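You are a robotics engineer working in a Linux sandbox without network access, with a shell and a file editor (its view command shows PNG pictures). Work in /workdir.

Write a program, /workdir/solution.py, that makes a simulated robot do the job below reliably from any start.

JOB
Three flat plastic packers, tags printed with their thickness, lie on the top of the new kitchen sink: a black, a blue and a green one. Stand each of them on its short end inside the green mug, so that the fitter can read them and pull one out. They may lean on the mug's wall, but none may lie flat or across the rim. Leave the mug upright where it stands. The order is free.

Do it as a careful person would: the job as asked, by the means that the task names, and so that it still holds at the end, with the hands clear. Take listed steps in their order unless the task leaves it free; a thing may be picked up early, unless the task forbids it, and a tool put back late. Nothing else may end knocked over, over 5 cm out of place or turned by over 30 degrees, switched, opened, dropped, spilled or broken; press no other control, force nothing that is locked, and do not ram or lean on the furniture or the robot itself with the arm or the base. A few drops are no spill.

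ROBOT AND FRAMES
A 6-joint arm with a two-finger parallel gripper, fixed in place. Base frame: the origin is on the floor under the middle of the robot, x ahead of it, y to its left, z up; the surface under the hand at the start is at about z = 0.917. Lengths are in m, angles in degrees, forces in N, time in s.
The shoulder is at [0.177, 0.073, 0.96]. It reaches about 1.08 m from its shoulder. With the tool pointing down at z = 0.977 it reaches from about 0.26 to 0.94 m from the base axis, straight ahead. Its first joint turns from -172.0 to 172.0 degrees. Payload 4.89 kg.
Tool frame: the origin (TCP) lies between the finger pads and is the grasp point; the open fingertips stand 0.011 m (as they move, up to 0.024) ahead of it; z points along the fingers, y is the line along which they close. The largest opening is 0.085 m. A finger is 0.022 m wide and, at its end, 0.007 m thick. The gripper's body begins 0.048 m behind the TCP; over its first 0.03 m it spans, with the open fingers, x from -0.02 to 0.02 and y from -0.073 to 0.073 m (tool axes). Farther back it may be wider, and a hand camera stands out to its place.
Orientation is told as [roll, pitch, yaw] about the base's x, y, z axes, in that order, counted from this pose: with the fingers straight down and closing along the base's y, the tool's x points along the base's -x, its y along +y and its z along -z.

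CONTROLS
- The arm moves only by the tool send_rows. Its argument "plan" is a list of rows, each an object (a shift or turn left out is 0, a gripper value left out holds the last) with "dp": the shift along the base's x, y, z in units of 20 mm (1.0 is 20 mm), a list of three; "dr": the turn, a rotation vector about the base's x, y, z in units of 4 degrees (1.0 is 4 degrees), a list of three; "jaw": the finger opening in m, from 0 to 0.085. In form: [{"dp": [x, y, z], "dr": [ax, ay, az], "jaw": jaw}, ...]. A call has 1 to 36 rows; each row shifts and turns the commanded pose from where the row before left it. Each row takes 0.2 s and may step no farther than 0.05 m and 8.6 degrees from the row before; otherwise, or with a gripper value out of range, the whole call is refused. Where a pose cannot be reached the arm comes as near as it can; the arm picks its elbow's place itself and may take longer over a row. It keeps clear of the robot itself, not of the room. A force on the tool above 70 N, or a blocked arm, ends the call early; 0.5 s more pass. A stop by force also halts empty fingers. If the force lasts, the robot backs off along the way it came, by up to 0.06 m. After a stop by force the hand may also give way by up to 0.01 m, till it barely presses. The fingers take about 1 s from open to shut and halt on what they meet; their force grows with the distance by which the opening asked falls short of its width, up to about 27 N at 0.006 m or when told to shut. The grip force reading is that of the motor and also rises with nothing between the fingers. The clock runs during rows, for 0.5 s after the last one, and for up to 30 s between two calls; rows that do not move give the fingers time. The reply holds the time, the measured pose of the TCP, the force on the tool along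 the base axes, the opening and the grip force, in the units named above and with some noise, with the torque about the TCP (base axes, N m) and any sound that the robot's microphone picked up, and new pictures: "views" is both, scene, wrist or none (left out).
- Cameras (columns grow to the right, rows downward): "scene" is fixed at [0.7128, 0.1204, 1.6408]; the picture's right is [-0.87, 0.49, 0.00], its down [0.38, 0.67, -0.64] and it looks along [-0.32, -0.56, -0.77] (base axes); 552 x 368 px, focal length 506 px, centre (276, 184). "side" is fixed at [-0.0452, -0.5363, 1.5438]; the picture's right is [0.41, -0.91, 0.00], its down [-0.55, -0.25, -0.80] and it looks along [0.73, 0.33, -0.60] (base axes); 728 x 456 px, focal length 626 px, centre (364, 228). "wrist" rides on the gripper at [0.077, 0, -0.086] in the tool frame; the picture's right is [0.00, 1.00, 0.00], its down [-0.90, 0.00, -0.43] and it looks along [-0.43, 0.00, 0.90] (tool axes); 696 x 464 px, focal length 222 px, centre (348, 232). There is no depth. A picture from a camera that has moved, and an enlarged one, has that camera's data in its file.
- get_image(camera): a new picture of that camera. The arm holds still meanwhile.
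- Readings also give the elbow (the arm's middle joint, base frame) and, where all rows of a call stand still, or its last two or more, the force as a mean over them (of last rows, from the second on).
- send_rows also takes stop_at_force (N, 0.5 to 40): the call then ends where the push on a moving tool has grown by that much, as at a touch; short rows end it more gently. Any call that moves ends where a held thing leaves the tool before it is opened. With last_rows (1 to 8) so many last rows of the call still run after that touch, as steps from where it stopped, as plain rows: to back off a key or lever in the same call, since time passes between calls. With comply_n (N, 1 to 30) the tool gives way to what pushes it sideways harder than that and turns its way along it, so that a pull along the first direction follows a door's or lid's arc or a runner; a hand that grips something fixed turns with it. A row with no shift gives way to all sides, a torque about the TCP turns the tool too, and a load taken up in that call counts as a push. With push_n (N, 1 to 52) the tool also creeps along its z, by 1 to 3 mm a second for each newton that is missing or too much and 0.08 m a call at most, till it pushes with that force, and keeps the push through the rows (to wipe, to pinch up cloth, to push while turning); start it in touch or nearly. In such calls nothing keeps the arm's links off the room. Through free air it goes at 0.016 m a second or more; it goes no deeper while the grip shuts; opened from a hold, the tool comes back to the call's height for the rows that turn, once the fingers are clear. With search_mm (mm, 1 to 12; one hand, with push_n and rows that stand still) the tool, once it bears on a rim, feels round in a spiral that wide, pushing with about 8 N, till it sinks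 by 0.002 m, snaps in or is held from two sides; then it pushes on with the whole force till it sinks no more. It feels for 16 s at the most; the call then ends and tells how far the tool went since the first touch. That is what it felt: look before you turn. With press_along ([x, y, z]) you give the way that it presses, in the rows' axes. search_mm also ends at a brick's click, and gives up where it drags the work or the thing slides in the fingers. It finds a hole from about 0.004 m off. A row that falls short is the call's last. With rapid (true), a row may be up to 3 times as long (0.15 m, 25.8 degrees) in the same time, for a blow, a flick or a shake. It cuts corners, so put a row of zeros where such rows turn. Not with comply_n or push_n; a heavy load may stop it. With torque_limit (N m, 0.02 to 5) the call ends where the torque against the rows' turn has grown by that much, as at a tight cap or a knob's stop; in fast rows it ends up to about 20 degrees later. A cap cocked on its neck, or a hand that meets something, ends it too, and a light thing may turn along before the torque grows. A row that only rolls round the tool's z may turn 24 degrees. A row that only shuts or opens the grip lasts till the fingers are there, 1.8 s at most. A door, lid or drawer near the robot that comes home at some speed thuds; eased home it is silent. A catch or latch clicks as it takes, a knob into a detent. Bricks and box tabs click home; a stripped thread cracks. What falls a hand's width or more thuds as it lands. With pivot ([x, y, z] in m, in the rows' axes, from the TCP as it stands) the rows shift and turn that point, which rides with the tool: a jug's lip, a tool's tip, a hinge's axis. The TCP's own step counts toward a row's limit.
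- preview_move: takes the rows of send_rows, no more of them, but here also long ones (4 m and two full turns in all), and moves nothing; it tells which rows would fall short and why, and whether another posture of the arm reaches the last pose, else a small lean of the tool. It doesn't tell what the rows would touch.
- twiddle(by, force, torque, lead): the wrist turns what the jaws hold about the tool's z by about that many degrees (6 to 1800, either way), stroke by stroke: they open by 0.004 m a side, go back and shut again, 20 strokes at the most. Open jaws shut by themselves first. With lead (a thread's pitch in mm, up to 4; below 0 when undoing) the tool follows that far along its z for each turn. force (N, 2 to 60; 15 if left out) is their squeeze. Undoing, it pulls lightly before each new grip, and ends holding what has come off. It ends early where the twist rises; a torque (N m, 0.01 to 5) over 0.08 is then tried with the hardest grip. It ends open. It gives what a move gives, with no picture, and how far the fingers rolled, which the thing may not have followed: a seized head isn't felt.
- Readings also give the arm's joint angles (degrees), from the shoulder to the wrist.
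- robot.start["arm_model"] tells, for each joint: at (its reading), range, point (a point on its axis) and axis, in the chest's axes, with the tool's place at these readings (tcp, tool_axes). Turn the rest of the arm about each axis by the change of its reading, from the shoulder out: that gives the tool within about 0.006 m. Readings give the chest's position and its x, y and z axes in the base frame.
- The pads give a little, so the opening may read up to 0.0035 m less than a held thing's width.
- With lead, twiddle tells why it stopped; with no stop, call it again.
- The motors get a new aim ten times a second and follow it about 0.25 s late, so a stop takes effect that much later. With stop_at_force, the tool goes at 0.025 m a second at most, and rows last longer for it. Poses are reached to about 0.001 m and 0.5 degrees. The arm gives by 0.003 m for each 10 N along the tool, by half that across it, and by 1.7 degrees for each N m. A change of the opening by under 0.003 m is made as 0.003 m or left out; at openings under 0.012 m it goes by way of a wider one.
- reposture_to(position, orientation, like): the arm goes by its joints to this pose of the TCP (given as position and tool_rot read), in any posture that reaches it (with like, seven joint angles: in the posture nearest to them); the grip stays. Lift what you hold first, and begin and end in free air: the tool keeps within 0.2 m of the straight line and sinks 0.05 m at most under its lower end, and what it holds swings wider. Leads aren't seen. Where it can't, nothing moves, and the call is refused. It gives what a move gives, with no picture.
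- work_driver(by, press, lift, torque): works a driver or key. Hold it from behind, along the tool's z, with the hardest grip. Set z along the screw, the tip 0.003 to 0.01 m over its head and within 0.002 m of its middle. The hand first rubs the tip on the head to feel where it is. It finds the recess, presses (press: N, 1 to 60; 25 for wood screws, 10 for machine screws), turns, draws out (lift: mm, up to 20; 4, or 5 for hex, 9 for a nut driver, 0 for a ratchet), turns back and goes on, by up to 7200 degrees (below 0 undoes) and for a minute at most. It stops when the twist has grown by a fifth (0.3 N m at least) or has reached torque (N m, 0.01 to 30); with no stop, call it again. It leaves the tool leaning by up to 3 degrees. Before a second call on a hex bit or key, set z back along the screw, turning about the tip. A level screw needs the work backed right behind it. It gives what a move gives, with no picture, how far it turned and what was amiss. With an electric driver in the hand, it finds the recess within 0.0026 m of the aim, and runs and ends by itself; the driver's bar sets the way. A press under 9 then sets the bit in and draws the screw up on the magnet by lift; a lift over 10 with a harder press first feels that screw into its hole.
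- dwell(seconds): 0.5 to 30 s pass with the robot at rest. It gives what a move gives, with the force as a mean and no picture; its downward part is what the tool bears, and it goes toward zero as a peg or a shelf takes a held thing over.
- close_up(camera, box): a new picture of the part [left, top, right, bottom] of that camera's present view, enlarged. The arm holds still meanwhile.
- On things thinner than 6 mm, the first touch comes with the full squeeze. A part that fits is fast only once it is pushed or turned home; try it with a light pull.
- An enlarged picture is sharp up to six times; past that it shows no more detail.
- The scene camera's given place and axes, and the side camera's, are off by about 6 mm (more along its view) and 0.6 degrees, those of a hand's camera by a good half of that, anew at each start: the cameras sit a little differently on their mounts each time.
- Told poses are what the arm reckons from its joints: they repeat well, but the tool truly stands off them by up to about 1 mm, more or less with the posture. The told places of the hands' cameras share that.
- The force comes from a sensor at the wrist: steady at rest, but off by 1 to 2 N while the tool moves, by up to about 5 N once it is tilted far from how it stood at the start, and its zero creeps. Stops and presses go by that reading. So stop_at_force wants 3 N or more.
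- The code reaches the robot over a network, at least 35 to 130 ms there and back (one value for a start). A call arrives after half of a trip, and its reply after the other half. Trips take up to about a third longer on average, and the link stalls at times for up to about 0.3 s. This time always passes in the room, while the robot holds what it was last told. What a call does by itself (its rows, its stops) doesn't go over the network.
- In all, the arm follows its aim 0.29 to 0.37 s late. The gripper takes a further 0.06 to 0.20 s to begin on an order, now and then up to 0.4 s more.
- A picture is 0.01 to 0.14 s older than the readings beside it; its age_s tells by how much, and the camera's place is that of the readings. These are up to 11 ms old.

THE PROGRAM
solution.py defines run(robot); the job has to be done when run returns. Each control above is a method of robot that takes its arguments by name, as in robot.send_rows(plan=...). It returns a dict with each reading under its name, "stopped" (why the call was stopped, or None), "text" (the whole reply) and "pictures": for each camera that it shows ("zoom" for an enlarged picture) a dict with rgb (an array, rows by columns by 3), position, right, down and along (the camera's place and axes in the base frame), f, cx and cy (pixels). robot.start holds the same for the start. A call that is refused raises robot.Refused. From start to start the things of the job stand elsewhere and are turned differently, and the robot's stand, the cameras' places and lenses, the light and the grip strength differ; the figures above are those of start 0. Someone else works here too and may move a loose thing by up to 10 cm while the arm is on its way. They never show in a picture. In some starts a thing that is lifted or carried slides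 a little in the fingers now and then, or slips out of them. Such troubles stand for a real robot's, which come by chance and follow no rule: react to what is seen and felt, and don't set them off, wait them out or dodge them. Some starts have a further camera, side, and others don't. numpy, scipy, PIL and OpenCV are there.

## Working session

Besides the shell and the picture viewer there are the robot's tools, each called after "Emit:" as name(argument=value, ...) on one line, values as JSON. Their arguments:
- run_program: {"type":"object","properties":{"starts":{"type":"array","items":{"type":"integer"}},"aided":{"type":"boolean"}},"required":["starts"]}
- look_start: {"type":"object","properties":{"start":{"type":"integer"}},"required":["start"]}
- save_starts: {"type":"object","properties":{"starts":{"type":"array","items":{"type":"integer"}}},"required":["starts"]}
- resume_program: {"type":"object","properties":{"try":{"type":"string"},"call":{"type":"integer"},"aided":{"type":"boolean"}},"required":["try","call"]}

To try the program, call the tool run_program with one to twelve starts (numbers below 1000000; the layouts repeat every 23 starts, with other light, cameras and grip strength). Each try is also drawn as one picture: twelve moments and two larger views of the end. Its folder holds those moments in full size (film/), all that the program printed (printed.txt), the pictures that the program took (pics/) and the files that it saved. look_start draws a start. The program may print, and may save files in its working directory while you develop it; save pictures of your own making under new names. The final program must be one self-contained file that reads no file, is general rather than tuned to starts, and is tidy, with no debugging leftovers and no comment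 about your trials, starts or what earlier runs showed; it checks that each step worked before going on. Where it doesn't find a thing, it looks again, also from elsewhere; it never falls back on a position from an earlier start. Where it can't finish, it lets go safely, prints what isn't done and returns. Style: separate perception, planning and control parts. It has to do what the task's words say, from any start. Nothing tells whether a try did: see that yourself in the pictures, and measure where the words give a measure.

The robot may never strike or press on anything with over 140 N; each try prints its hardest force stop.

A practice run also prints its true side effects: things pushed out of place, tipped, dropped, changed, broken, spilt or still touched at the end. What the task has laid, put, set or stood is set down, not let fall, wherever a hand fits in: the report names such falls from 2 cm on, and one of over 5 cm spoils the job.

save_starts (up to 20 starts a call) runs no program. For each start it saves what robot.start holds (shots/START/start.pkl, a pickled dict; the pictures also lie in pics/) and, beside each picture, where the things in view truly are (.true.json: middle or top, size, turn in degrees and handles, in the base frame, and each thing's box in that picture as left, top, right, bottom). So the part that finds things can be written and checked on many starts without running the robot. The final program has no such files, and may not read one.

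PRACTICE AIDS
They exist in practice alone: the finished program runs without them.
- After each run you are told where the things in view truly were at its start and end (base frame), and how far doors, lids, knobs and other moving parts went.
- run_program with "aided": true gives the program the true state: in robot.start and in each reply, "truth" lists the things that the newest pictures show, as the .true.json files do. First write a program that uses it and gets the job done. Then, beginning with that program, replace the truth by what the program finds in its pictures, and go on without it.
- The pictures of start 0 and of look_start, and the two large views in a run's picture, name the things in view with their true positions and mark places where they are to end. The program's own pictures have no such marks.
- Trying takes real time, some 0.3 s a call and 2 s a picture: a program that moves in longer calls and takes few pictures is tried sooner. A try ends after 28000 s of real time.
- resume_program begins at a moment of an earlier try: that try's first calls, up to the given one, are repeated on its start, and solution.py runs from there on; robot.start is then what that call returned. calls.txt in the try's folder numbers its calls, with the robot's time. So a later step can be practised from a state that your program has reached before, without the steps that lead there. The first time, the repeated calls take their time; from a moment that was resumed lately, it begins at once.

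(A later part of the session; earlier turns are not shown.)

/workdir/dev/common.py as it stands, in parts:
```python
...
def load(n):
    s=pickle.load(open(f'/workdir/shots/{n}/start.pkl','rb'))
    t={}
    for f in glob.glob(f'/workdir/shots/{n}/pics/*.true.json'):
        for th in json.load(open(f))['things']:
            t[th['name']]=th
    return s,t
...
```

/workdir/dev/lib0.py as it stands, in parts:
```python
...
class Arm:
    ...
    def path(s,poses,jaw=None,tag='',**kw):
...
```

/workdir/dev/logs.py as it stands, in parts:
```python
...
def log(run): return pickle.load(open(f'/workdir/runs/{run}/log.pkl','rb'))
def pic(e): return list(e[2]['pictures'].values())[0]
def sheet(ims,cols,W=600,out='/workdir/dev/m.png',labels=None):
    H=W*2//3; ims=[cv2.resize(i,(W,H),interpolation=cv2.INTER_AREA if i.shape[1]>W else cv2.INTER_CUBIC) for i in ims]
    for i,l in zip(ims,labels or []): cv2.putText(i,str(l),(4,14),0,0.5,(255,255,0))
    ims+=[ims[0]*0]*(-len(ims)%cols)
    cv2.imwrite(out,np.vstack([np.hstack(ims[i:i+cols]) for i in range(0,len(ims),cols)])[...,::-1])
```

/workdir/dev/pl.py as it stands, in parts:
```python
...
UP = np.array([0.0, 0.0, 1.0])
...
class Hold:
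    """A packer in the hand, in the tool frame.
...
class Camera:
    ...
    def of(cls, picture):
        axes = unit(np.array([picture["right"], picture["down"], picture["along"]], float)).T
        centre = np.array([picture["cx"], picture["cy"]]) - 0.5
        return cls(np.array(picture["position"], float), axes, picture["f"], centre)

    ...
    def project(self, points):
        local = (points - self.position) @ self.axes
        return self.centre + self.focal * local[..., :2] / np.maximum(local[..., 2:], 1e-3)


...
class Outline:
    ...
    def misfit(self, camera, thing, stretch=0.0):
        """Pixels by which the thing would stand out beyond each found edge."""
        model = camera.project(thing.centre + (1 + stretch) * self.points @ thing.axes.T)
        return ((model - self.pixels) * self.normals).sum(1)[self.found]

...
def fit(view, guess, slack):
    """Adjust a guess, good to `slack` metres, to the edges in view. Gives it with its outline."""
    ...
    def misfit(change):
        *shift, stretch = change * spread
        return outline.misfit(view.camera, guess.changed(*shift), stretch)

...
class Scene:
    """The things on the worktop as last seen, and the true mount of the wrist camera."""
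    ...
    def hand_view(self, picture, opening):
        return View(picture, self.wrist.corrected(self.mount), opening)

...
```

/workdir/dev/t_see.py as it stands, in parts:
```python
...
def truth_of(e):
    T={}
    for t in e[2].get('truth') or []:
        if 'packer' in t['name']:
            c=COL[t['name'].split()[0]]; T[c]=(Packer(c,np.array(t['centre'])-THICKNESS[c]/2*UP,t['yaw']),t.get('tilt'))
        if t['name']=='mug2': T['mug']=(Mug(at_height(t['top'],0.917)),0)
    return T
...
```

```bash
cd /workdir && cat dev/spy.py dev/sum.py dev/logs.py dev/dev.sh dev/build.sh dev/mk.sh dev/common.py dev/t_x.py dev/t_track.py; ls runs/007_start14 runs/007_start14/film | head -50
```

```text
import pickle, time as _time
_COL={'six':'black','five':'blue','four':'green'}
class Spy:
    def __init__(s,robot): s.r=robot; s.start=robot.start; s.log=[]; s.last=robot.start; s.truth={}; s.lines=[]; s.Refused=robot.Refused; s.note(robot.start); s.n=0
    def note(s,r):
        for t in r.get('truth') or []: s.truth[t['name']]=t
    def where(s):
        import sys
        f=sys._getframe(2); names=[]
        while f:
            if isinstance(f.f_locals.get('self'),Job): names.append(f.f_code.co_name)
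            f=f.f_back
        return '/'.join(n for n in names[::-1] if n not in('do','step','take','w'))
    def __getattr__(s,name):
        f=getattr(s.r,name)
        def g(**kw):
            tag=s.where(); r=f(**kw); s.note(r); s.n+=1
            if 'time_s' in r:
                s.last=r
                s.lines.append(' '.join(map(str,(s.n,tag,name[:5],len(kw.get('plan',[])),r['time_s'],r['position'],r['tool_rot'],'F',r['contact_force'],'w',r['gripper_width'],r['grasp_force'],r['stopped'] or '', [l for l in r['text'].split('\n') if 'sound' in l or 'heard' in l or 'short' in l] or ''))))
            if r.get('pictures'):
                s.log.append((tag,s.last,r)); s.lines.append('%d %s picture %d'%(s.n,tag,len(s.log)-1))
            return r
        return g
_run=run
def _tr(spy,name):
    for k,v in spy.truth.items():
        if (name==MUG and k=='mug2') or _COL.get(k.split()[0])==name: return v
def run(robot):
    spy=Spy(robot); so=Scene.observe; ch=Job.check_hold; _print=print
    def observe(self,view,names):
        sh=so(self,view,names); o=[]
        for n in names:
            t=self.things.get(n); v=_tr(spy,n)
            if t is None: o.append(n+':LOST'); continue
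            o.append('%s%s%s'%(n,'' if n in sh else '(old)',t.centre[:2].round(4))+('' if n==MUG else '%.1f'%t.azimuth)+('' if v is None else ' e%.1f'%(1e3*level_distance(t.centre,v.get('centre',v.get('top'))))))
        spy.lines.append('      SEE '+'; '.join(o)); spy.mount=self.mount; return sh
    def w(self,*a,**k):
        old=self.hold; r=ch(self,*a,**k); h=self.hold; v=_tr(spy,h.colour); p=self.hand.pose
        c=p.to_base(h.centre+h.axes[:,2]*THICKNESS[h.colour]/2)
        spy.lines.append('      HOLD %s %s %.1f'%('KEPT' if h is old else '',(h.centre*1e3).round(1),h.angle)+('' if v is None else ' err %s tilt %s vs %.1f'%(((c-v['centre'])*1e3).round(1),v.get('tilt'),abs(90-h.angle-p.tilt))))
        return r
    Scene.observe=observe; Job.check_hold=w
    def pr(*a): spy.lines.append('>>> '+' '.join(map(str,a))); _print(spy.last['time_s'],*a)
    globals()['print']=pr
    try: _run(spy)
    finally:
        open('log.txt','w').write('\n'.join(spy.lines)+'\nmount %s\n'%getattr(spy,'mount',None))
        pickle.dump(spy.log,open('log.pkl','wb')); pickle.dump(getattr(spy,'mount',None),open('mount.pkl','wb'))
        globals()['print']=_print; Scene.observe=so; Job.check_hold=ch
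import sys,glob,re,pickle,os,numpy as np
for r in sorted(glob.glob('/workdir/runs/%s_*'%sys.argv[1]),key=lambda r:int(r.split('start')[1])):
    if not os.path.exists(r+'/log.txt'): continue
    t=open(r+'/log.txt').read().split('\n'); print('==',r.split('/')[-1])
    for l in t:
        if l.startswith('>>>') and 'All three' not in l: print('  ',l[:200])
        elif 'HOLD' in l:
            m=re.search(r'\] ([-\d.]+)',l); e=re.search(r'err \[(.*?)\]',l)
            if 'KEPT' in l or abs(float(m[1])-55)>3.5 or (e and np.abs(np.array(e[1].split(),float)).max()>3): print('  ',l.strip())
        elif 'SEE' in l:
            if any(float(x)>6 for x in re.findall(r' e([\d.]+)',l)) and t.index(l)>10: print('  ',t.index(l),l.strip()[:200])
        elif 'stopped' in l and 'changed by as much' not in l or 'sound' in l or 'heard' in l: print('  ',l[:260])
import pickle,glob,numpy as np,cv2
def log(run): return pickle.load(open(f'/workdir/runs/{run}/log.pkl','rb'))
def pic(e): return list(e[2]['pictures'].values())[0]
def sheet(ims,cols,W=600,out='/workdir/dev/m.png',labels=None):
    H=W*2//3; ims=[cv2.resize(i,(W,H),interpolation=cv2.INTER_AREA if i.shape[1]>W else cv2.INTER_CUBIC) for i in ims]
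    for i,l in zip(ims,labels or []): cv2.putText(i,str(l),(4,14),0,0.5,(255,255,0))
    ims+=[ims[0]*0]*(-len(ims)%cols)
    cv2.imwrite(out,np.vstack([np.hstack(ims[i:i+cols]) for i in range(0,len(ims),cols)])[...,::-1])
cd /workdir; cat src/a_head.py src/b_see.py src/c_plan.py src/d_ctl.py src/e_job.py dev/spy.py > solution.py; sh dev/mk.sh
cd /workdir; cat src/a_head.py src/b_see.py src/c_plan.py src/d_ctl.py src/e_job.py > ${1:-solution.py}
cd /workdir; cat src/a_head.py src/b_see.py src/c_plan.py src/d_ctl.py > dev/pl.py
import pickle, json, numpy as np, glob
def load(n):
    s=pickle.load(open(f'/workdir/shots/{n}/start.pkl','rb'))
    t={}
    for f in glob.glob(f'/workdir/shots/{n}/pics/*.true.json'):
        for th in json.load(open(f))['things']:
            t[th['name']]=th
    return s,t
import cv2
def proj(c,P):
    P=np.asarray(P,float)-c['position']
    z=P@c['along']
    return np.stack([c['cx']+c['f']*(P@c['right'])/z, c['cy']+c['f']*(P@c['down'])/z],-1), z
D=np.array([1,-1,0])/2**.5; S=np.array([1,1,0])/2**.5
def rect(c,z=0.917,res=0.002,d0=0.3,d1=1.15,s0=-0.15,s1=0.55):
    dd,ss=np.meshgrid(np.arange(d1,d0,-res),np.arange(s1,s0,-res),indexing='ij')
    P=dd[...,None]*D+ss[...,None]*S+np.array([0,0,z])
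    uv,zz=proj(c,P); uv[zz<0]=-10
    return cv2.remap(c['rgb'],(uv[...,0]-.5).astype('f4'),(uv[...,1]-.5).astype('f4'),cv2.INTER_LINEAR)
import sys; sys.path.insert(0,'/workdir/dev')
from t_see import *
from common import load
np.set_printoptions(suppress=True,linewidth=200)
r='007_start5'; L=log(r); m=pickle.load(open(f'/workdir/runs/{r}/mount.pkl','rb')); sc=Scene(load(5)[0]); sc.mount=m; print(m)
for i in (17,18,19):
    v=sc.hand_view(pic(L[i]),L[i][1]['gripper_width'])
    f,ol=fit(v,Hold('black',np.array([20.9,0,45.8])/1e3,55.1),0.004); print(f,ol.support,np.bincount(ol.parts),ol.misfit(v.camera,f).round(1))
for r in sorted(os.listdir('/workdir/runs')):
    if r[:3] not in('006','007'): continue
    L=log(r); m=pickle.load(open(f'/workdir/runs/{r}/mount.pkl','rb')); o=''
    for e in L:
        if e[0].endswith('stand/seen_in_mug'):
            v=View(pic(e),Camera.of(pic(e)).corrected(m),0.085); mug=fit(v,truth_of(e)['mug'][0],0.005)[0]
            facing = azimuth_of(v.camera.position - mug.centre)
            band = np.array([[mug.centre + (MUG_INNER - 0.003) * heading(facing + 180 + turn) + height * UP for height in np.linspace(0.078, 0.090, 5)] for turn in np.arange(-75, 76, 5)])
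            rgb,_=v.at(band); st=ndimage.uniform_filter1d(rgb.mean(1),5,axis=0); pal=st[st.min(1).argmax()]
            o+=' %s %s |'%(pal.round().astype(int),(100*st[15]/pal).round().astype(int))
    print(r[4:],o)
import sys; sys.path.insert(0,'/workdir/dev')
from t_see import *
M=pickle.load(open('/workdir/dev/mounts.pkl','rb'))
rng=np.random.default_rng(0); R={}
for r in sorted(os.listdir('/workdir/runs')):
    if not os.path.exists(f'/workdir/runs/{r}/log.pkl'): continue
    m=M[r] if r in M else pickle.load(open(f'/workdir/runs/{r}/mount.pkl','rb'))
    for k,e in enumerate(log(r)):
        if not (e[0].startswith(('hover','near')) or 'still_there' in e[0]): continue
        v=View(pic(e),Camera.of(pic(e)).corrected(m),e[1]['gripper_width']); T=truth_of(e); pose=Pose.read(e[1])
        for c in T:
            t=T[c][0]
            if c=='mug' or abs(t.centre[2]-0.917)>0.002: continue
            loc=(t.centre-pose.position)@pose.axes
            if abs(loc[1])>0.005 or abs(wrap(t.azimuth-pose.azimuth,180))>10: continue
            t=replace(t,centre=at_height(t.centre,0.917))
            f,ol=fit(v,t.changed(*rng.normal(0,[0.0015,0.0015,1])),0.005)
            R.setdefault(c,[]).append((ol.support.sum()/len(ol.points),level_distance(f.centre,t.centre)*1e3,abs(f.azimuth-t.azimuth),r,k,ol.support))
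for c,v in R.items():
    a=np.array([x[:3] for x in v]); print(c,len(a),'share',np.percentile(a[:,0],[0,5,20,50]).round(2),'err',np.percentile(a[:,1],[50,90,100]).round(1),'az',np.percentile(a[:,2],[50,90,100]).round(1),[x[3:] for x in v if x[0]<0.7])
runs/007_start14:
calls.txt
film
film.png
log.pkl
log.txt
mount.pkl
pics
printed.txt
solution.py

runs/007_start14/film:
00_0s.png
01_26s.png
02_52s.png
03_97s.png
04_126s.png
05_160s.png
06_184s.png
07_218s.png
08_254s.png
09_366s.png
10_428s.png
11_475s.png
```

```bash
cd /workdir && cut -c1-210 runs/007_start5/log.txt | sed -n 55,140p; cat dev/t_see.py | head -40
```

```text
42 pick/pinch send_ 1 107.5 [0.6924, -0.3597, 0.9422] [-0.3, 34.8, 118.7] F [-1.4, 0.0, 3.8] w 0.0281 38.8  
43 pick/pinch dwell 0 108.6 [0.6924, -0.3597, 0.9422] [-0.3, 34.7, 118.7] F [-1.3, -0.1, 3.9] w 0.0281 38.9  
44 pick send_ 5 110.3 [0.6928, -0.3597, 0.9669] [0.1, 34.4, 118.9] F [-1.6, 0.4, 0.1] w 0.0281 39.0  
45 pick/check_hold picture 11
      HOLD  [22.1  0.4 46.5] 54.5 err [-0.   0.1 -0.4] tilt 0 vs 1.1
46 carry send_ 36 118.4 [0.6132, -0.3692, 1.0399] [-0.2, -42.2, -38.2] F [-2.5, 0.4, 0.0] w 0.0281 38.7  
47 carry send_ 3 119.8 [0.6051, -0.3617, 1.0378] [-0.1, -54.4, -38.2] F [-3.3, 0.1, -0.8] w 0.0281 38.8  
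48 carry/check_hold picture 12
      SEE mug[ 0.6521 -0.512 ] e3.5
      HOLD  [22.3  0.4 46.9] 54.1 err [ 0.2  0.5 -0.6] tilt 89 vs 90.3
49 carry send_ 11 122.9 [0.6327, -0.4973, 1.1272] [0.0, -54.2, -38.2] F [-3.7, 0.6, -0.4] w 0.0281 39.1  
50 carry/check_hold picture 13
      SEE mug[ 0.6534 -0.5146] e0.7
      HOLD  [22.3  0.4 47. ] 54.3 err [ 0.6  0.1 -0.4] tilt 89 vs 89.9
51 stand/lower send_ 3 124.3 [0.646, -0.5087, 1.1278] [0.0, -54.2, -38.2] F [-3.8, 1.1, -0.5] w 0.0281 39.0  
52 stand/lower send_ 27 130.5 [0.6472, -0.5117, 1.0307] [0.2, -44.5, -38.3] F [-2.8, 1.0, 0.5] w 0.0281 39.0  
53 stand/lower send_ 16 133.7 [0.6467, -0.5096, 1.0215] [-0.1, -44.1, -38.1] F [-2.4, 0.2, 1.4] w 0.0281 39.5 stopped in row 13: the force on the tool changed by as much as was asked; the commanded pose now lie
54 stand send_ 1 135.5 [0.6466, -0.5095, 1.0215] [-0.1, -44.1, -38.1] F [-2.8, 0.8, 0.6] w 0.0336 0.2  
55 stand dwell 0 136.6 [0.6467, -0.5096, 1.0215] [-0.1, -44.1, -38.1] F [-2.8, 0.7, 0.6] w 0.0336 0.1  
56 stand send_ 7 138.8 [0.6281, -0.4942, 1.0566] [-0.1, -44.1, -38.1] F [-3.2, 0.3, -0.6] w 0.0336 0.2  
57 stand send_ 6 140.7 [0.6174, -0.4875, 1.118] [-0.3, -54.2, -38.0] F [-3.9, 0.5, -0.4] w 0.0848 0.0  
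58 stand/seen_in_mug picture 14
      SEE mug[ 0.6532 -0.5145] e0.9
59 pick send_ 36 149.8 [0.3626, -0.2671, 1.0359] [0.1, 1.2, -154.0] F [0.3, 0.4, 0.7] w 0.0379 0.2  
60 pick send_ 23 155.2 [0.544, -0.3834, 0.9773] [0.2, 35.3, 136.5] F [-2.2, 0.0, 0.6] w 0.0379 0.1  
61 pick/still_there/look picture 15
      SEE mug[ 0.6527 -0.5139] e1.8; black[ 0.5737 -0.4127]136.5 e0.5
62 pick send_ 2 156.5 [0.5416, -0.3827, 0.9666] [-0.3, 35.0, 136.2] F [-2.1, 0.1, 0.9] w 0.0379 0.0  
63 pick send_ 8 158.8 [0.5415, -0.3818, 0.9469] [-0.3, 35.0, 136.2] F [-2.3, 0.7, 0.6] w 0.0379 0.0  
64 pick/still_there/look picture 16
      SEE mug(old)[ 0.6527 -0.5139] e1.8; black[ 0.5738 -0.4127]136.5 e0.4
65 pick send_ 9 161.5 [0.5415, -0.3822, 0.9416] [0.4, 34.8, 136.6] F [-2.2, 0.4, 1.2] w 0.0379 0.3 stopped in row 9: the force on the tool changed by as much as was asked; the commanded pose now lies on the row
66 pick dwell 0 162.6 [0.5415, -0.3822, 0.9416] [0.5, 34.8, 136.7] F [-2.3, 0.5, 1.1] w 0.0379 0.4  
67 pick send_ 2 163.7 [0.5413, -0.3821, 0.9428] [0.2, 35.3, 136.5] F [-2.2, 0.3, 0.5] w 0.0379 0.2  
68 pick/pinch send_ 1 165.9 [0.5413, -0.3821, 0.9429] [0.2, 35.3, 136.5] F [-2.1, 0.3, 0.6] w 0.0281 39.1  
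69 pick/pinch dwell 0 167.0 [0.5413, -0.3821, 0.9429] [0.2, 35.3, 136.5] F [-2.2, 0.2, 0.5] w 0.0281 39.0  
70 pick send_ 5 168.7 [0.5413, -0.382, 0.9681] [-0.4, 35.0, 136.2] F [-2.3, 0.2, -0.2] w 0.0281 39.0  
71 pick/check_hold picture 17
      HOLD  [21.6 -0.  47.7] 54.0 err [-0.  -0.1 -0.5] tilt 1 vs 1.0
72 carry send_ 36 176.8 [0.6345, -0.3834, 1.0308] [-0.1, -11.7, -38.3] F [-0.6, 0.6, -0.2] w 0.0281 39.2  
73 carry send_ 8 179.2 [0.6043, -0.3605, 1.037] [-0.2, -54.0, -37.6] F [-3.7, 0.2, -0.2] w 0.0281 39.6  
74 carry/check_hold picture 18
      SEE mug[ 0.6522 -0.5121] e3.5
      HOLD  [21.6 -0.1 47.7] 54.0 err [ 0.4  0.4 -0.5] tilt 89 vs 90.0
75 carry send_ 11 182.3 [0.6319, -0.4969, 1.1278] [0.2, -54.2, -38.4] F [-3.7, 1.3, -0.4] w 0.0281 39.3  
76 carry/check_hold picture 19
      SEE mug[ 0.6535 -0.5147] e0.5
      HOLD  [21.6 -0.  47.8] 54.1 err [ 0.1 -0.2 -0.7] tilt 90 vs 90.1
77 stand/lower send_ 2 183.6 [0.6412, -0.5037, 1.1281] [0.2, -54.2, -38.3] F [-3.7, 1.3, -0.4] w 0.0281 39.2  
78 stand/lower send_ 27 189.8 [0.6439, -0.5079, 1.0312] [-0.3, -39.9, -38.2] F [-2.2, 0.8, 0.6] w 0.0281 39.4  
79 stand/lower send_ 16 193.0 [0.6419, -0.5052, 1.0222] [0.0, -40.4, -37.9] F [-2.0, 0.2, 0.8] w 0.0281 39.3 stopped in row 13: the force on the tool changed by as much as was asked; the commanded pose now lies
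80 stand send_ 1 194.8 [0.6429, -0.5056, 1.0222] [-0.1, -40.4, -37.9] F [-2.5, 0.7, 0.3] w 0.0336 0.1  
81 stand dwell 0 195.9 [0.643, -0.5055, 1.0222] [-0.1, -40.4, -37.9] F [-2.7, 0.6, 0.2] w 0.0336 0.1  
82 stand send_ 7 198.1 [0.6241, -0.4921, 1.0584] [-0.1, -40.4, -37.9] F [-2.6, 0.6, -0.2] w 0.0336 0.0  
83 stand send_ 6 200.0 [0.6172, -0.4863, 1.1181] [0.5, -53.6, -38.4] F [-3.1, 0.7, -0.5] w 0.0852 0.0  
84 stand/seen_in_mug picture 20
      SEE mug[ 0.6529 -0.5143] e1.3
>>> Setback with the black packer: it does not show in the mug
85 recover dwell 0 201.2 [0.6172, -0.4863, 1.118] [0.5, -53.5, -38.4] F [-3.1, 0.8, -0.7] w 0.0852 0.0  
86 account_for_missing/find_missing/overview/look_from send_ 21 206.5 [0.5019, -0.2263, 1.1073] [0.0, -20.3, -76.8] F [-0.7, -0.5, 1.1] w 0.0852 0.0  
87 account_for_missing/find_missing/overview/look_from/look picture 21
      SEE mug[ 0.6532 -0.5131] e2.1; black:LOST
88 account_for_missing/find_missing picture 22
89 account_for_missing/find_missing picture 23
90 account_for_missing/find_missing picture 24
91 account_for_missing/find_missing picture 25
92 account_for_missing/find_missing picture 26
93 account_for_missing/look_from send_ 20 221.0 [0.5987, -0.4703, 1.1077] [-0.3, -49.9, -37.9] F [-3.5, 0.8, -0.2] w 0.0852 0.0  
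94 account_for_missing/look_from/look picture 27
      SEE mug[ 0.6528 -0.5139] e1.6; black[ 1.0046 -0.4013]49.5 e366.9
>>> Setback with the black packer: the hand can't get at it
95 recover dwell 0 226.7 [0.5985, -0.4703, 1.1077] [-0.3, -49.9, -37.9] F [-3.5, 0.5, -0.2] w 0.0852 0.1  
>>> Setback with the black packer: the hand can't get at it
96 recover dwell 0 231.7 [0.5986, -0.4703, 1.1077] [-0.3, -49.9, -37.9] F [-3.6, 0.6, -0.2] w 0.0852 0.0  
>>> Setback with the black packer: the hand can't get at it
97 recover dwell 0 236.5 [0.5986, -0.4702, 1.1077] [-0.3, -49.9, -37.9] F [-3.8, 0.6, -0.2] w 0.0852 0.1  
>>> Setback with the black packer: the hand can't get at it
98 recover dwell 0 241.5 [0.5985, -0.4703, 1.1077] [-0.3, -49.9, -37.9] F [-3.7, 0.5, -0.2] w 0.0852 0.1  
>>> Setback with the black packer: the hand can't get at it
99 recover dwell 0 246.4 [0.5986, -0.4702, 1.1077] [-0.3, -49.9, -37.9] F [-3.7, 0.4, -0.1] w 0.0852 0.1  
>>> Setback with the black packer: the hand can't get at it
100 recover dwell 0 251.4 [0.5986, -0.4702, 1.1077] [-0.3, -49.9, -37.9] F [-3.7, 0.7, 0.0] w 0.0852 0.1  
>>> Setback with the black packer: the hand can't get at it
101 recover dwell 0 256.3 [0.5985, -0.4703, 1.1077] [-0.3, -49.9, -37.9] F [-3.8, 0.6, -0.2] w 0.0852 0.1  
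>>> Setback with the black packer: the hand can't get at it
102 recover dwell 0 261.1 [0.5986, -0.4702, 1.1077] [-0.3, -49.9, -37.9] F [-3.7, 0.4, -0.1] w 0.0852 0.1  
import sys,time,os; sys.path.insert(0,'/workdir/dev')
from logs import *
from pl import *
COL={'six':'black','five':'blue','four':'green'}
def truth_of(e):
    T={}
    for t in e[2].get('truth') or []:
        if 'packer' in t['name']:
            c=COL[t['name'].split()[0]]; T[c]=(Packer(c,np.array(t['centre'])-THICKNESS[c]/2*UP,t['yaw']),t.get('tilt'))
        if t['name']=='mug2': T['mug']=(Mug(at_height(t['top'],0.917)),0)
    return T
RUNS=[r for r in sorted(os.listdir('/workdir/runs')) if r[:3] in('004','005')]
if __name__=='__main__':
  for r in RUNS[:int(sys.argv[1])]:
    L=log(r)
    for e in L:
        if not e[0].startswith(('survey',)): continue
        p=pic(e); v=View(p,Camera.of(p),e[1]['gripper_width']); T=truth_of(e); out=[]
        mid=np.array([0.58,-0.38,0.917]); t0=time.time()
        for c in ('black','blue','green','mug'):
            C=mug_candidates(v,mid,0.35) if c=='mug' else packer_candidates(v,c,mid,0.3)
            o=c+('' if c in T else '?')+':'
            for g,s in C:
                f,ol=fit(v,g,[0.01,0.01]+([] if c=='mug' else [10]),0.008)
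                sup=ol.support(v.camera,f)
                err=level_distance(f.centre,T[c][0].centre)*1e3 if c in T else -1
                o+=' [%.2f %d/%d e%.0f]'%(s,len(sup),len(ol.points),err)
            out.append(o)
        print(r[4:],'%.1fs'%(time.time()-t0),' '.join(out))
```

```bash
cd /workdir && python3 dev/sum.py 007 | cut -c1-230
```

```text
== 007_start1
   27 SEE mug[ 0.6566 -0.4282] e6.7
   61 SEE mug[ 0.6569 -0.4282] e6.4
   113 SEE mug[ 0.6571 -0.4284] e6.1
== 007_start5
   HOLD KEPT [20.9  0.  45.8] 55.1 err [ 1.6  2.5 -0.3] tilt 0 vs 0.2
   HOLD KEPT [20.9  0.  45.8] 55.1 err [-2.2 -1.9 -0.1] tilt 90 vs 90.1
   HOLD KEPT [20.9  0.  45.8] 55.1 err [-2.2 -2.  -0.4] tilt 90 vs 89.9
   >>> Setback with the black packer: it does not show in the mug
   123 SEE mug[ 0.6528 -0.5139] e1.6; black[ 1.0046 -0.4013]49.5 e366.9
   >>> Setback with the black packer: the hand can't get at it
   >>> Setback with the black packer: the hand can't get at it
   >>> Setback with the black packer: the hand can't get at it
   >>> Setback with the black packer: the hand can't get at it
   >>> Setback with the black packer: the hand can't get at it
   >>> Setback with the black packer: the hand can't get at it
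   >>> Setback with the black packer: the hand can't get at it
   >>> Setback with the black packer: the hand can't get at it
   >>> Setback with the black packer: the hand can't get at it
   >>> Setback with the black packer: the hand can't get at it
   >>> Setback with the black packer: the hand can't get at it
   >>> Setback with the black packer: the hand can't get at it
   >>> Not standing in the mug: black
== 007_start7
   >>> Setback with the blue packer: it is not where it was
== 007_start8
   >>> Setback with the black packer: the fingers did not get a square hold
   HOLD  [25.4 -0.5 40.4] 65.2 err [-0.5  0.1  0.7] tilt 0 vs 0.4
   95 carry send_ 19 195.5 [0.5748, -0.3145, 1.0156] [-0.3, -11.4, -32.9] F [0.6, -0.3, -0.3] w 0.0204 0.0 stopped in row 9: the held thing left the tool; the commanded pose is now the measured one 
   >>> Setback with the black packer: stopped in row 9: the held thing left the tool; the commanded pose is now the measured one
   111 carry send_ 18 220.4 [0.5832, -0.3206, 1.0098] [-0.2, 5.2, -31.9] F [0.8, 0.2, -1.0] w 0.0204 0.1 stopped in row 7: the held thing left the tool; the commanded pose is now the measured one 
   >>> Setback with the black packer: stopped in row 7: the held thing left the tool; the commanded pose is now the measured one
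== 007_start9
   >>> Setback with the green packer: it is not where it was
== 007_start10
== 007_start11
   19 carry send_ 18 40.5 [0.4617, -0.3055, 1.0053] [-0.2, 12.6, -39.5] F [0.0, -0.6, -0.4] w 0.0199 0.0 stopped in row 5: the held thing left the tool; the commanded pose is now the measured one 
   >>> Setback with the green packer: stopped in row 5: the held thing left the tool; the commanded pose is now the measured one
   35 carry send_ 36 67.9 [0.4461, -0.2873, 1.0184] [0.1, -0.1, 172.5] F [0.1, 0.0, 0.1] w 0.0199 0.1 stopped in row 10: the held thing left the tool; the commanded pose is now the measured one 
   >>> Setback with the green packer: stopped in row 10: the held thing left the tool; the commanded pose is now the measured one
   53 carry send_ 14 105.4 [0.4888, -0.3189, 1.1247] [-0.5, -55.7, -35.2] F [1.5, 0.6, 0.3] w 0.0199 0.1 stopped in row 7: the held thing left the tool; the commanded pose is now the measured one ['heard: thud']
   >>> Setback with the green packer: stopped in row 7: the held thing left the tool; the commanded pose is now the measured one
   HOLD  [17.  -0.8 50.5] 47.4 err [ 1.  -1.6  0.8] tilt 95 vs 96.3
   HOLD  [20.3 -0.7 53.7] 47.6 err [ 0.8 -0.9  0.6] tilt 89 vs 89.9
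== 007_start14
   19 carry send_ 20 41.8 [0.5061, -0.3407, 0.9992] [0.0, 16.1, -53.6] F [-0.1, 0.5, -0.6] w 0.02 0.1 stopped in row 6: the held thing left the tool; the commanded pose is now the measured one 
   >>> Setback with the green packer: stopped in row 6: the held thing left the tool; the commanded pose is now the measured one
   59 carry send_ 18 114.1 [0.5189, -0.3264, 1.0402] [0.2, -34.9, -36.6] F [0.0, 1.6, 1.4] w 0.02 0.0 stopped in row 14: the held thing left the tool; the commanded pose is now the measured one 
   >>> Setback with the blue packer: stopped in row 14: the held thing left the tool; the commanded pose is now the measured one
   >>> Setback with the blue packer: it is not where it was
   >>> Setback with the blue packer: the fingers did not get a square hold
   >>> Setback with the black packer: it is not where it was
   122 SEE mug[ 0.6997 -0.5185] e4.2; blue[ 0.6092 -0.351 ]137.5 e6.9; black:LOST
   135 SEE mug(old)[ 0.6997 -0.5185] e4.2; blue[ 0.6059 -0.3495]136.8 e3.2; black[ 0.3797 -0.3692]124.4 e218.5
   >>> Setback with the black packer: it is not where it was
   147 SEE mug[ 0.6996 -0.5185] e4.2; blue[ 0.6092 -0.351 ]137.4 e6.9; black:LOST
   142 pick send_ 5 302.3 [0.5292, -0.3019, 0.968] [0.0, 35.0, 119.6] F [0.1, 1.4, 1.3] w 0.02 0.0 stopped in row 5: the held thing left the tool; the commanded pose is now the measured one 
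   >>> Setback with the blue packer: it slipped out of the fingers
   HOLD  [22.3  1.3 44.5] 58.7 err [-1.  -0.1 -1.3] tilt 4 vs 3.7
   >>> Setback with the black packer: it does not show in the mug
== 007_start15
   >>> Setback with the green packer: it is not where it was
== 007_start20
   >>> Setback with the green packer: it is not where it was
```

```bash
cd /workdir && cut -c1-190 runs/007_start5/log.txt | sed -n 1,40p; cat > dev/t_x.py <<'E'
import sys; sys.path.insert(0,'/workdir/dev')
from t_see import *
from common import load
np.set_printoptions(suppress=True,linewidth=200)
r='007_start5'; L=log(r); m=pickle.load(open(f'/workdir/runs/{r}/mount.pkl','rb')); sc=Scene(load(5)[0]); sc.mount=m; print(m)
ims=[]
for i in (5,6,7):
    v=sc.hand_view(pic(L[i]),L[i][1]['gripper_width'])
    f,ol=fit(v,Hold('green',np.array([20.9,0,45.8])/1e3,55.1),0.004); print(L[i][0],f,ol.support,np.bincount(ol.parts),ol.misfit(v.camera,f).round(1))
    im=cv2.resize(pic(L[i])['rgb'],None,fx=3,fy=3,interpolation=cv2.INTER_CUBIC)
    for p,fo in zip(ol.pixels,ol.found): cv2.circle(im,tuple(np.round(p*3+1).astype(int)),3,(255,0,0) if fo else (255,255,0),-1)
    ims.append(im[150:1050,370:1720])
sheet(ims,3)
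E
python3 dev/t_x.py
```

```text
1 survey/find_missing/overview/look_from send_ 18 9.7 [0.5045, -0.2664, 1.107] [-0.2, -19.9, -63.0] F [-1.2, -0.2, 0.9] w 0.0852 0.0  
2 survey/find_missing/overview/look_from/look picture 0
      SEE mug[ 0.6525 -0.5154] e1.6; green[ 0.5946 -0.3455]140.0 e1.6; blue[ 0.7137 -0.4001]119.2 e1.2; black[ 0.5736 -0.4149]136.7 e2.0
3 survey/look_from send_ 21 15.6 [0.4653, -0.3202, 1.0569] [0.2, 9.9, -106.8] F [-0.3, 0.3, 0.1] w 0.0852 0.0  
4 survey/look_from/look picture 1
      SEE mug[ 0.6507 -0.5141] e3.4; green[ 0.593  -0.3438]139.9 e2.0; blue[ 0.712  -0.3986]119.1 e2.1; black[ 0.5718 -0.4133]136.8 e2.2
5 survey/look_from send_ 34 23.5 [0.6146, -0.3449, 1.0564] [0.1, 9.8, 43.6] F [0.9, -0.4, 0.7] w 0.0852 0.0  
6 survey/look_from/look picture 2
      SEE mug[ 0.6555 -0.5145] e1.6; green[ 0.5975 -0.3444]139.9 e2.5; blue[ 0.7153 -0.3987]118.8 e1.3; black[ 0.5764 -0.4133]136.6 e2.4
7 pick send_ 36 32.4 [0.4792, -0.2694, 1.011] [0.1, 26.6, -127.3] F [-1.6, 0.1, -0.7] w 0.0379 0.1  
8 pick send_ 20 37.2 [0.5615, -0.3148, 0.977] [-0.3, 34.9, 143.6] F [-2.8, 0.4, 0.2] w 0.0379 0.1  
9 pick/still_there/look picture 3
      SEE mug[ 0.6529 -0.5137] e1.7; green[ 0.5952 -0.3437]139.8 e0.4; blue[ 0.7135 -0.3984]118.9 e0.8; black[ 0.5739 -0.4129]136.5 e0.1
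10 pick send_ 2 38.5 [0.5614, -0.316, 0.9671] [-0.3, 34.9, 143.6] F [-2.9, 0.4, 0.6] w 0.0379 0.3  
11 pick send_ 8 40.8 [0.5611, -0.3156, 0.9471] [0.3, 35.1, 144.4] F [-2.2, 0.4, -0.1] w 0.0379 0.1  
12 pick/still_there/look picture 4
      SEE mug(old)[ 0.6529 -0.5137] e1.7; green[ 0.5952 -0.3434]139.8 e0.7; blue[ 0.7135 -0.398 ]119.0 e1.1; black[ 0.5742 -0.4126]136.5 e0.5
13 pick send_ 9 43.6 [0.5617, -0.3158, 0.9415] [0.2, 35.1, 143.8] F [-1.8, 0.7, 1.1] w 0.0384 0.1 stopped in row 9: the force on the tool changed by as much as was asked; the commanded pose 
14 pick dwell 0 44.7 [0.5617, -0.3158, 0.9415] [0.3, 35.1, 143.9] F [-1.9, 1.0, 0.7] w 0.0384 0.1  
15 pick send_ 2 45.8 [0.562, -0.3157, 0.9427] [0.3, 35.1, 143.9] F [-2.4, 0.8, 0.1] w 0.0384 0.0  
16 pick/pinch send_ 1 48.0 [0.562, -0.3157, 0.9428] [-0.3, 34.9, 143.6] F [-2.3, 0.7, 0.3] w 0.0283 39.0  
17 pick/pinch dwell 0 49.1 [0.562, -0.3157, 0.9428] [-0.3, 34.9, 143.6] F [-2.2, 0.7, 0.0] w 0.0283 39.1  
18 pick send_ 5 50.9 [0.5616, -0.3158, 0.9671] [0.3, 35.1, 143.9] F [-3.0, 0.5, -0.6] w 0.0283 38.7  
19 pick/check_hold picture 5
      HOLD KEPT [20.9  0.  45.8] 55.1 err [ 1.6  2.5 -0.3] tilt 0 vs 0.2
20 carry send_ 36 59.6 [0.6294, -0.3798, 1.033] [0.0, -18.5, -38.2] F [-1.1, 0.3, -0.1] w 0.0283 38.7  
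21 carry send_ 7 61.8 [0.6052, -0.3603, 1.0352] [-0.4, -55.2, -37.9] F [-3.5, -0.2, -0.2] w 0.0283 39.2  
22 carry/check_hold picture 6
      SEE mug[ 0.652 -0.512] e3.6
      HOLD KEPT [20.9  0.  45.8] 55.1 err [-2.2 -1.9 -0.1] tilt 90 vs 90.1
23 carry send_ 11 65.5 [0.6314, -0.4965, 1.126] [0.4, -55.0, -38.6] F [-3.9, 0.7, 0.1] w 0.0283 38.6  
24 carry/check_hold picture 7
      SEE mug[ 0.6534 -0.5151] e0.6
      HOLD KEPT [20.9  0.  45.8] 55.1 err [-2.2 -2.  -0.4] tilt 90 vs 89.9
25 stand/lower send_ 3 67.7 [0.6515, -0.5135, 1.1258] [-0.4, -55.0, -37.9] F [-3.4, 0.7, -0.7] w 0.0283 38.6  
26 stand/lower send_ 27 73.9 [0.6516, -0.5149, 1.0282] [0.2, -48.3, -38.4] F [-3.6, 0.4, -0.3] w 0.0283 38.2  
27 stand/lower send_ 16 76.8 [0.6522, -0.5131, 1.0205] [-0.2, -47.9, -38.1] F [-2.8, -0.3, 0.4] w 0.0283 39.2 stopped in row 12: the force on the tool changed by as much as was asked; the co
28 stand send_ 1 78.0 [0.6521, -0.513, 1.0205] [-0.2, -47.9, -38.1] F [-3.1, 0.1, -0.4] w 0.034 0.1  
29 stand dwell 0 79.0 [0.6521, -0.513, 1.0206] [-0.2, -47.9, -38.1] F [-3.2, 0.2, -0.3] w 0.034 0.0  
30 stand send_ 7 81.2 [0.6317, -0.4968, 1.0538] [0.5, -47.8, -38.6] F [-3.2, 0.2, -0.2] w 0.034 0.0  
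[ 0.00294835 -0.00088544 -0.00123178 -0.00038456 -0.00390287 -0.00034425]
pick/check_hold Hold(colour='green', centre=array([0.02085195, 0.00401687, 0.04641767]), angle=np.float64(54.346370368118016)) [4 5 8 7] [11 11  8  8] [ 3.2  2.9  2.2  1.6  1.1  0.4 -0.3 -1.  -1.5 -2.1 -2.7  3.   2.5  1.8  1.3  0.4 -0.1 -1.2 -1.5 -2.3 -2.6 -3.1  1.1  0.5  0.4  0.1 -0.  -0.5 -0.7 -0.9  1.1  0.6  0.3 -0.1 -0.5 -0.8 -1.1  2.7]
carry/check_hold Hold(colour='green', centre=array([0.02086401, 0.00429903, 0.04661452]), angle=np.float64(54.12729495020764)) [4 4 8 7] [11 11  8  8] [ 2.8  2.3  1.6  1.1  0.5  0.  -0.8 -1.6 -2.1 -2.4 -2.9  3.   2.5  2.6  2.   0.3  0.3 -0.6 -0.9 -1.9 -2.3 -2.9  0.9  0.6  0.2  0.1  0.1 -0.5 -0.7 -0.8  0.9  0.6  0.2 -0.1 -0.5 -1.  -1.1  2.7]
carry/check_hold Hold(colour='green', centre=array([0.02089945, 0.00404333, 0.04684875]), angle=np.float64(53.88191375645716)) [4 5 8 7] [11 11  8  8] [ 3.   2.6  2.   1.5  1.   0.3 -0.4 -1.1 -1.7 -2.2 -2.6  2.8  2.5  2.   1.3  0.6 -0.1 -0.8 -1.4 -2.2 -2.5 -2.9  1.   0.5  0.3  0.2 -0.  -0.6 -0.7 -0.8  0.9  0.6  0.2 -0.  -0.3 -0.8 -0.9  3.3]
```

View /workdir/dev/m.png

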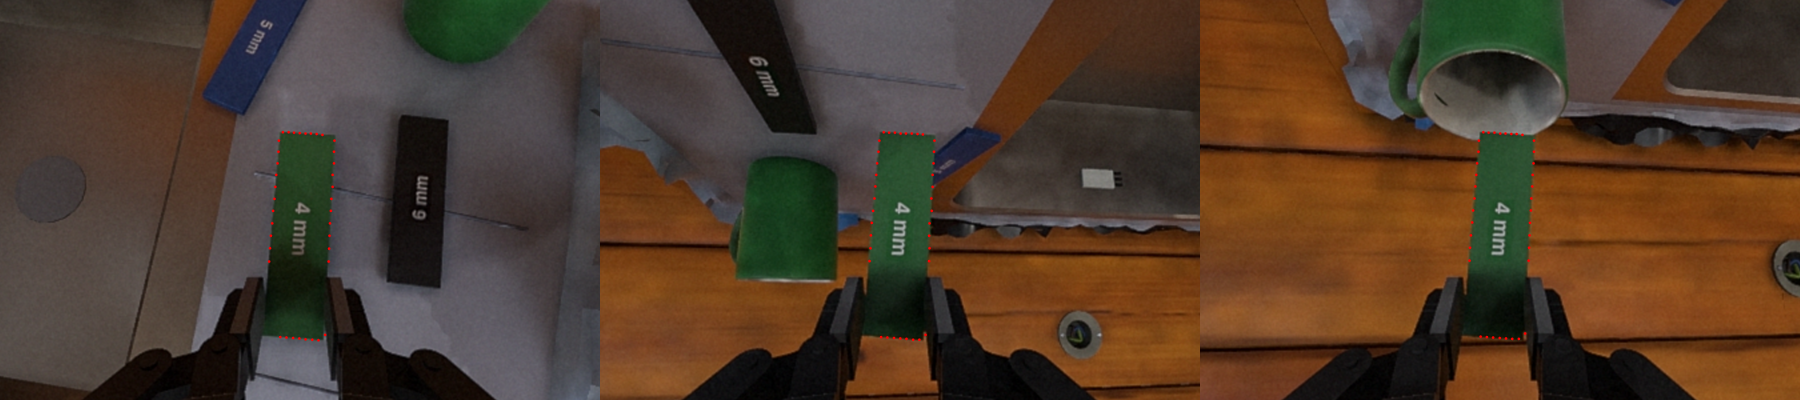

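```bash
cd /workdir && cat > dev/t_y.py <<'E'
import sys; sys.path.insert(0,'/workdir/dev')
from t_see import *
ims=[]
for r in ('007_start1','007_start5','007_start9','007_start11'):
    for e in log(r):
        if e[0].endswith('stand/seen_in_mug'):
            c=Camera.of(pic(e)); m=truth_of(e)['mug'][0]; u=c.project(m.centre+0.08*UP).round().astype(int)
            im=np.pad(pic(e)['rgb'],((200,200),(200,200),(0,0)))
            ims.append(im[u[1]+200-80:u[1]+200+80,u[0]+200-120:u[0]+200+120])
sheet(ims,3,W=450)
E
python3 dev/t_y.py; cat runs/007_start9/printed.txt | tail -20
```

```text
29.4 Setback with the green packer: it is not where it was
184.1 All three packers stand in the mug.Traceback (most recent call last):
  File "/workdir/dev/t_y.py", line 7, in <module>
    c=Camera.of(pic(e)); m=truth_of(e)['mug'][0]; u=c.project(m.centre+0.08*UP).round().astype(int)
                           ~~~~~~~~~~~^^^^^^^
KeyError: 'mug'
```

View /workdir/dev/m.png

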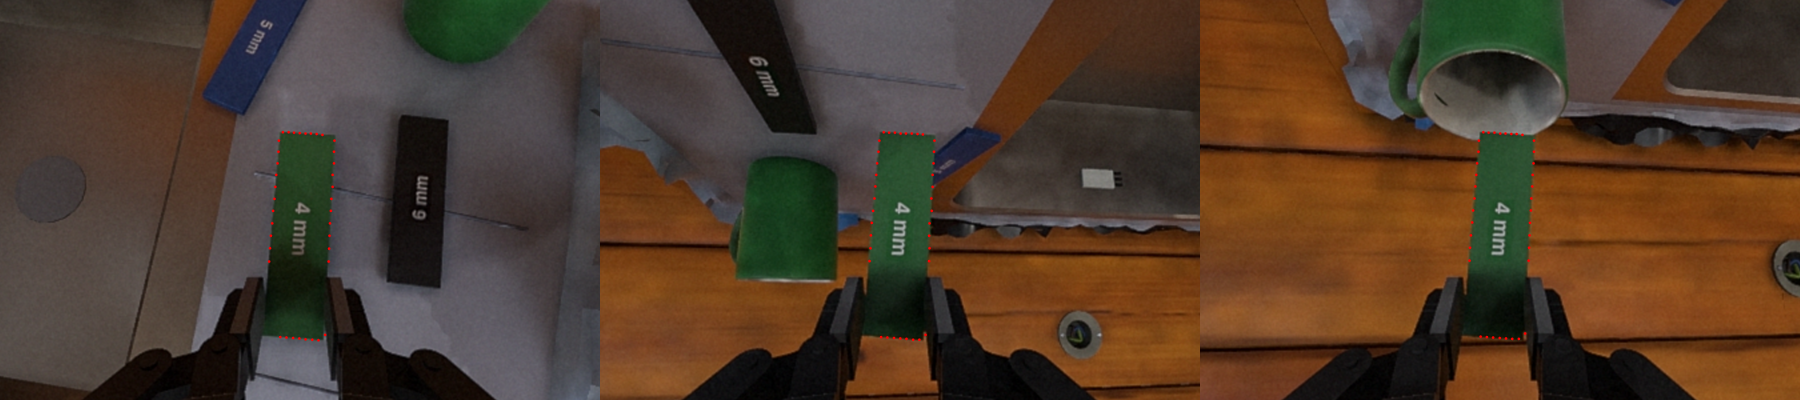

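```bash
cd /workdir && cat > dev/t_y.py <<'E'
import sys; sys.path.insert(0,'/workdir/dev')
from t_see import *
ims=[]
for r in sys.argv[1:]:
    for e in log(r):
        m=truth_of(e).get('mug',[locals().get('m')])[0]
        if e[0].endswith('stand/seen_in_mug'):
            c=Camera.of(pic(e)); u=c.project(m.centre+0.08*UP).round().astype(int)
            im=np.pad(pic(e)['rgb'],((200,200),(200,200),(0,0)))
            ims.append(im[u[1]+200-80:u[1]+200+80,u[0]+200-120:u[0]+200+120])
sheet(ims,3,W=450)
E
python3 dev/t_y.py 007_start1 007_start5 007_start9 007_start11 && echo ok
```

```text
ok
```

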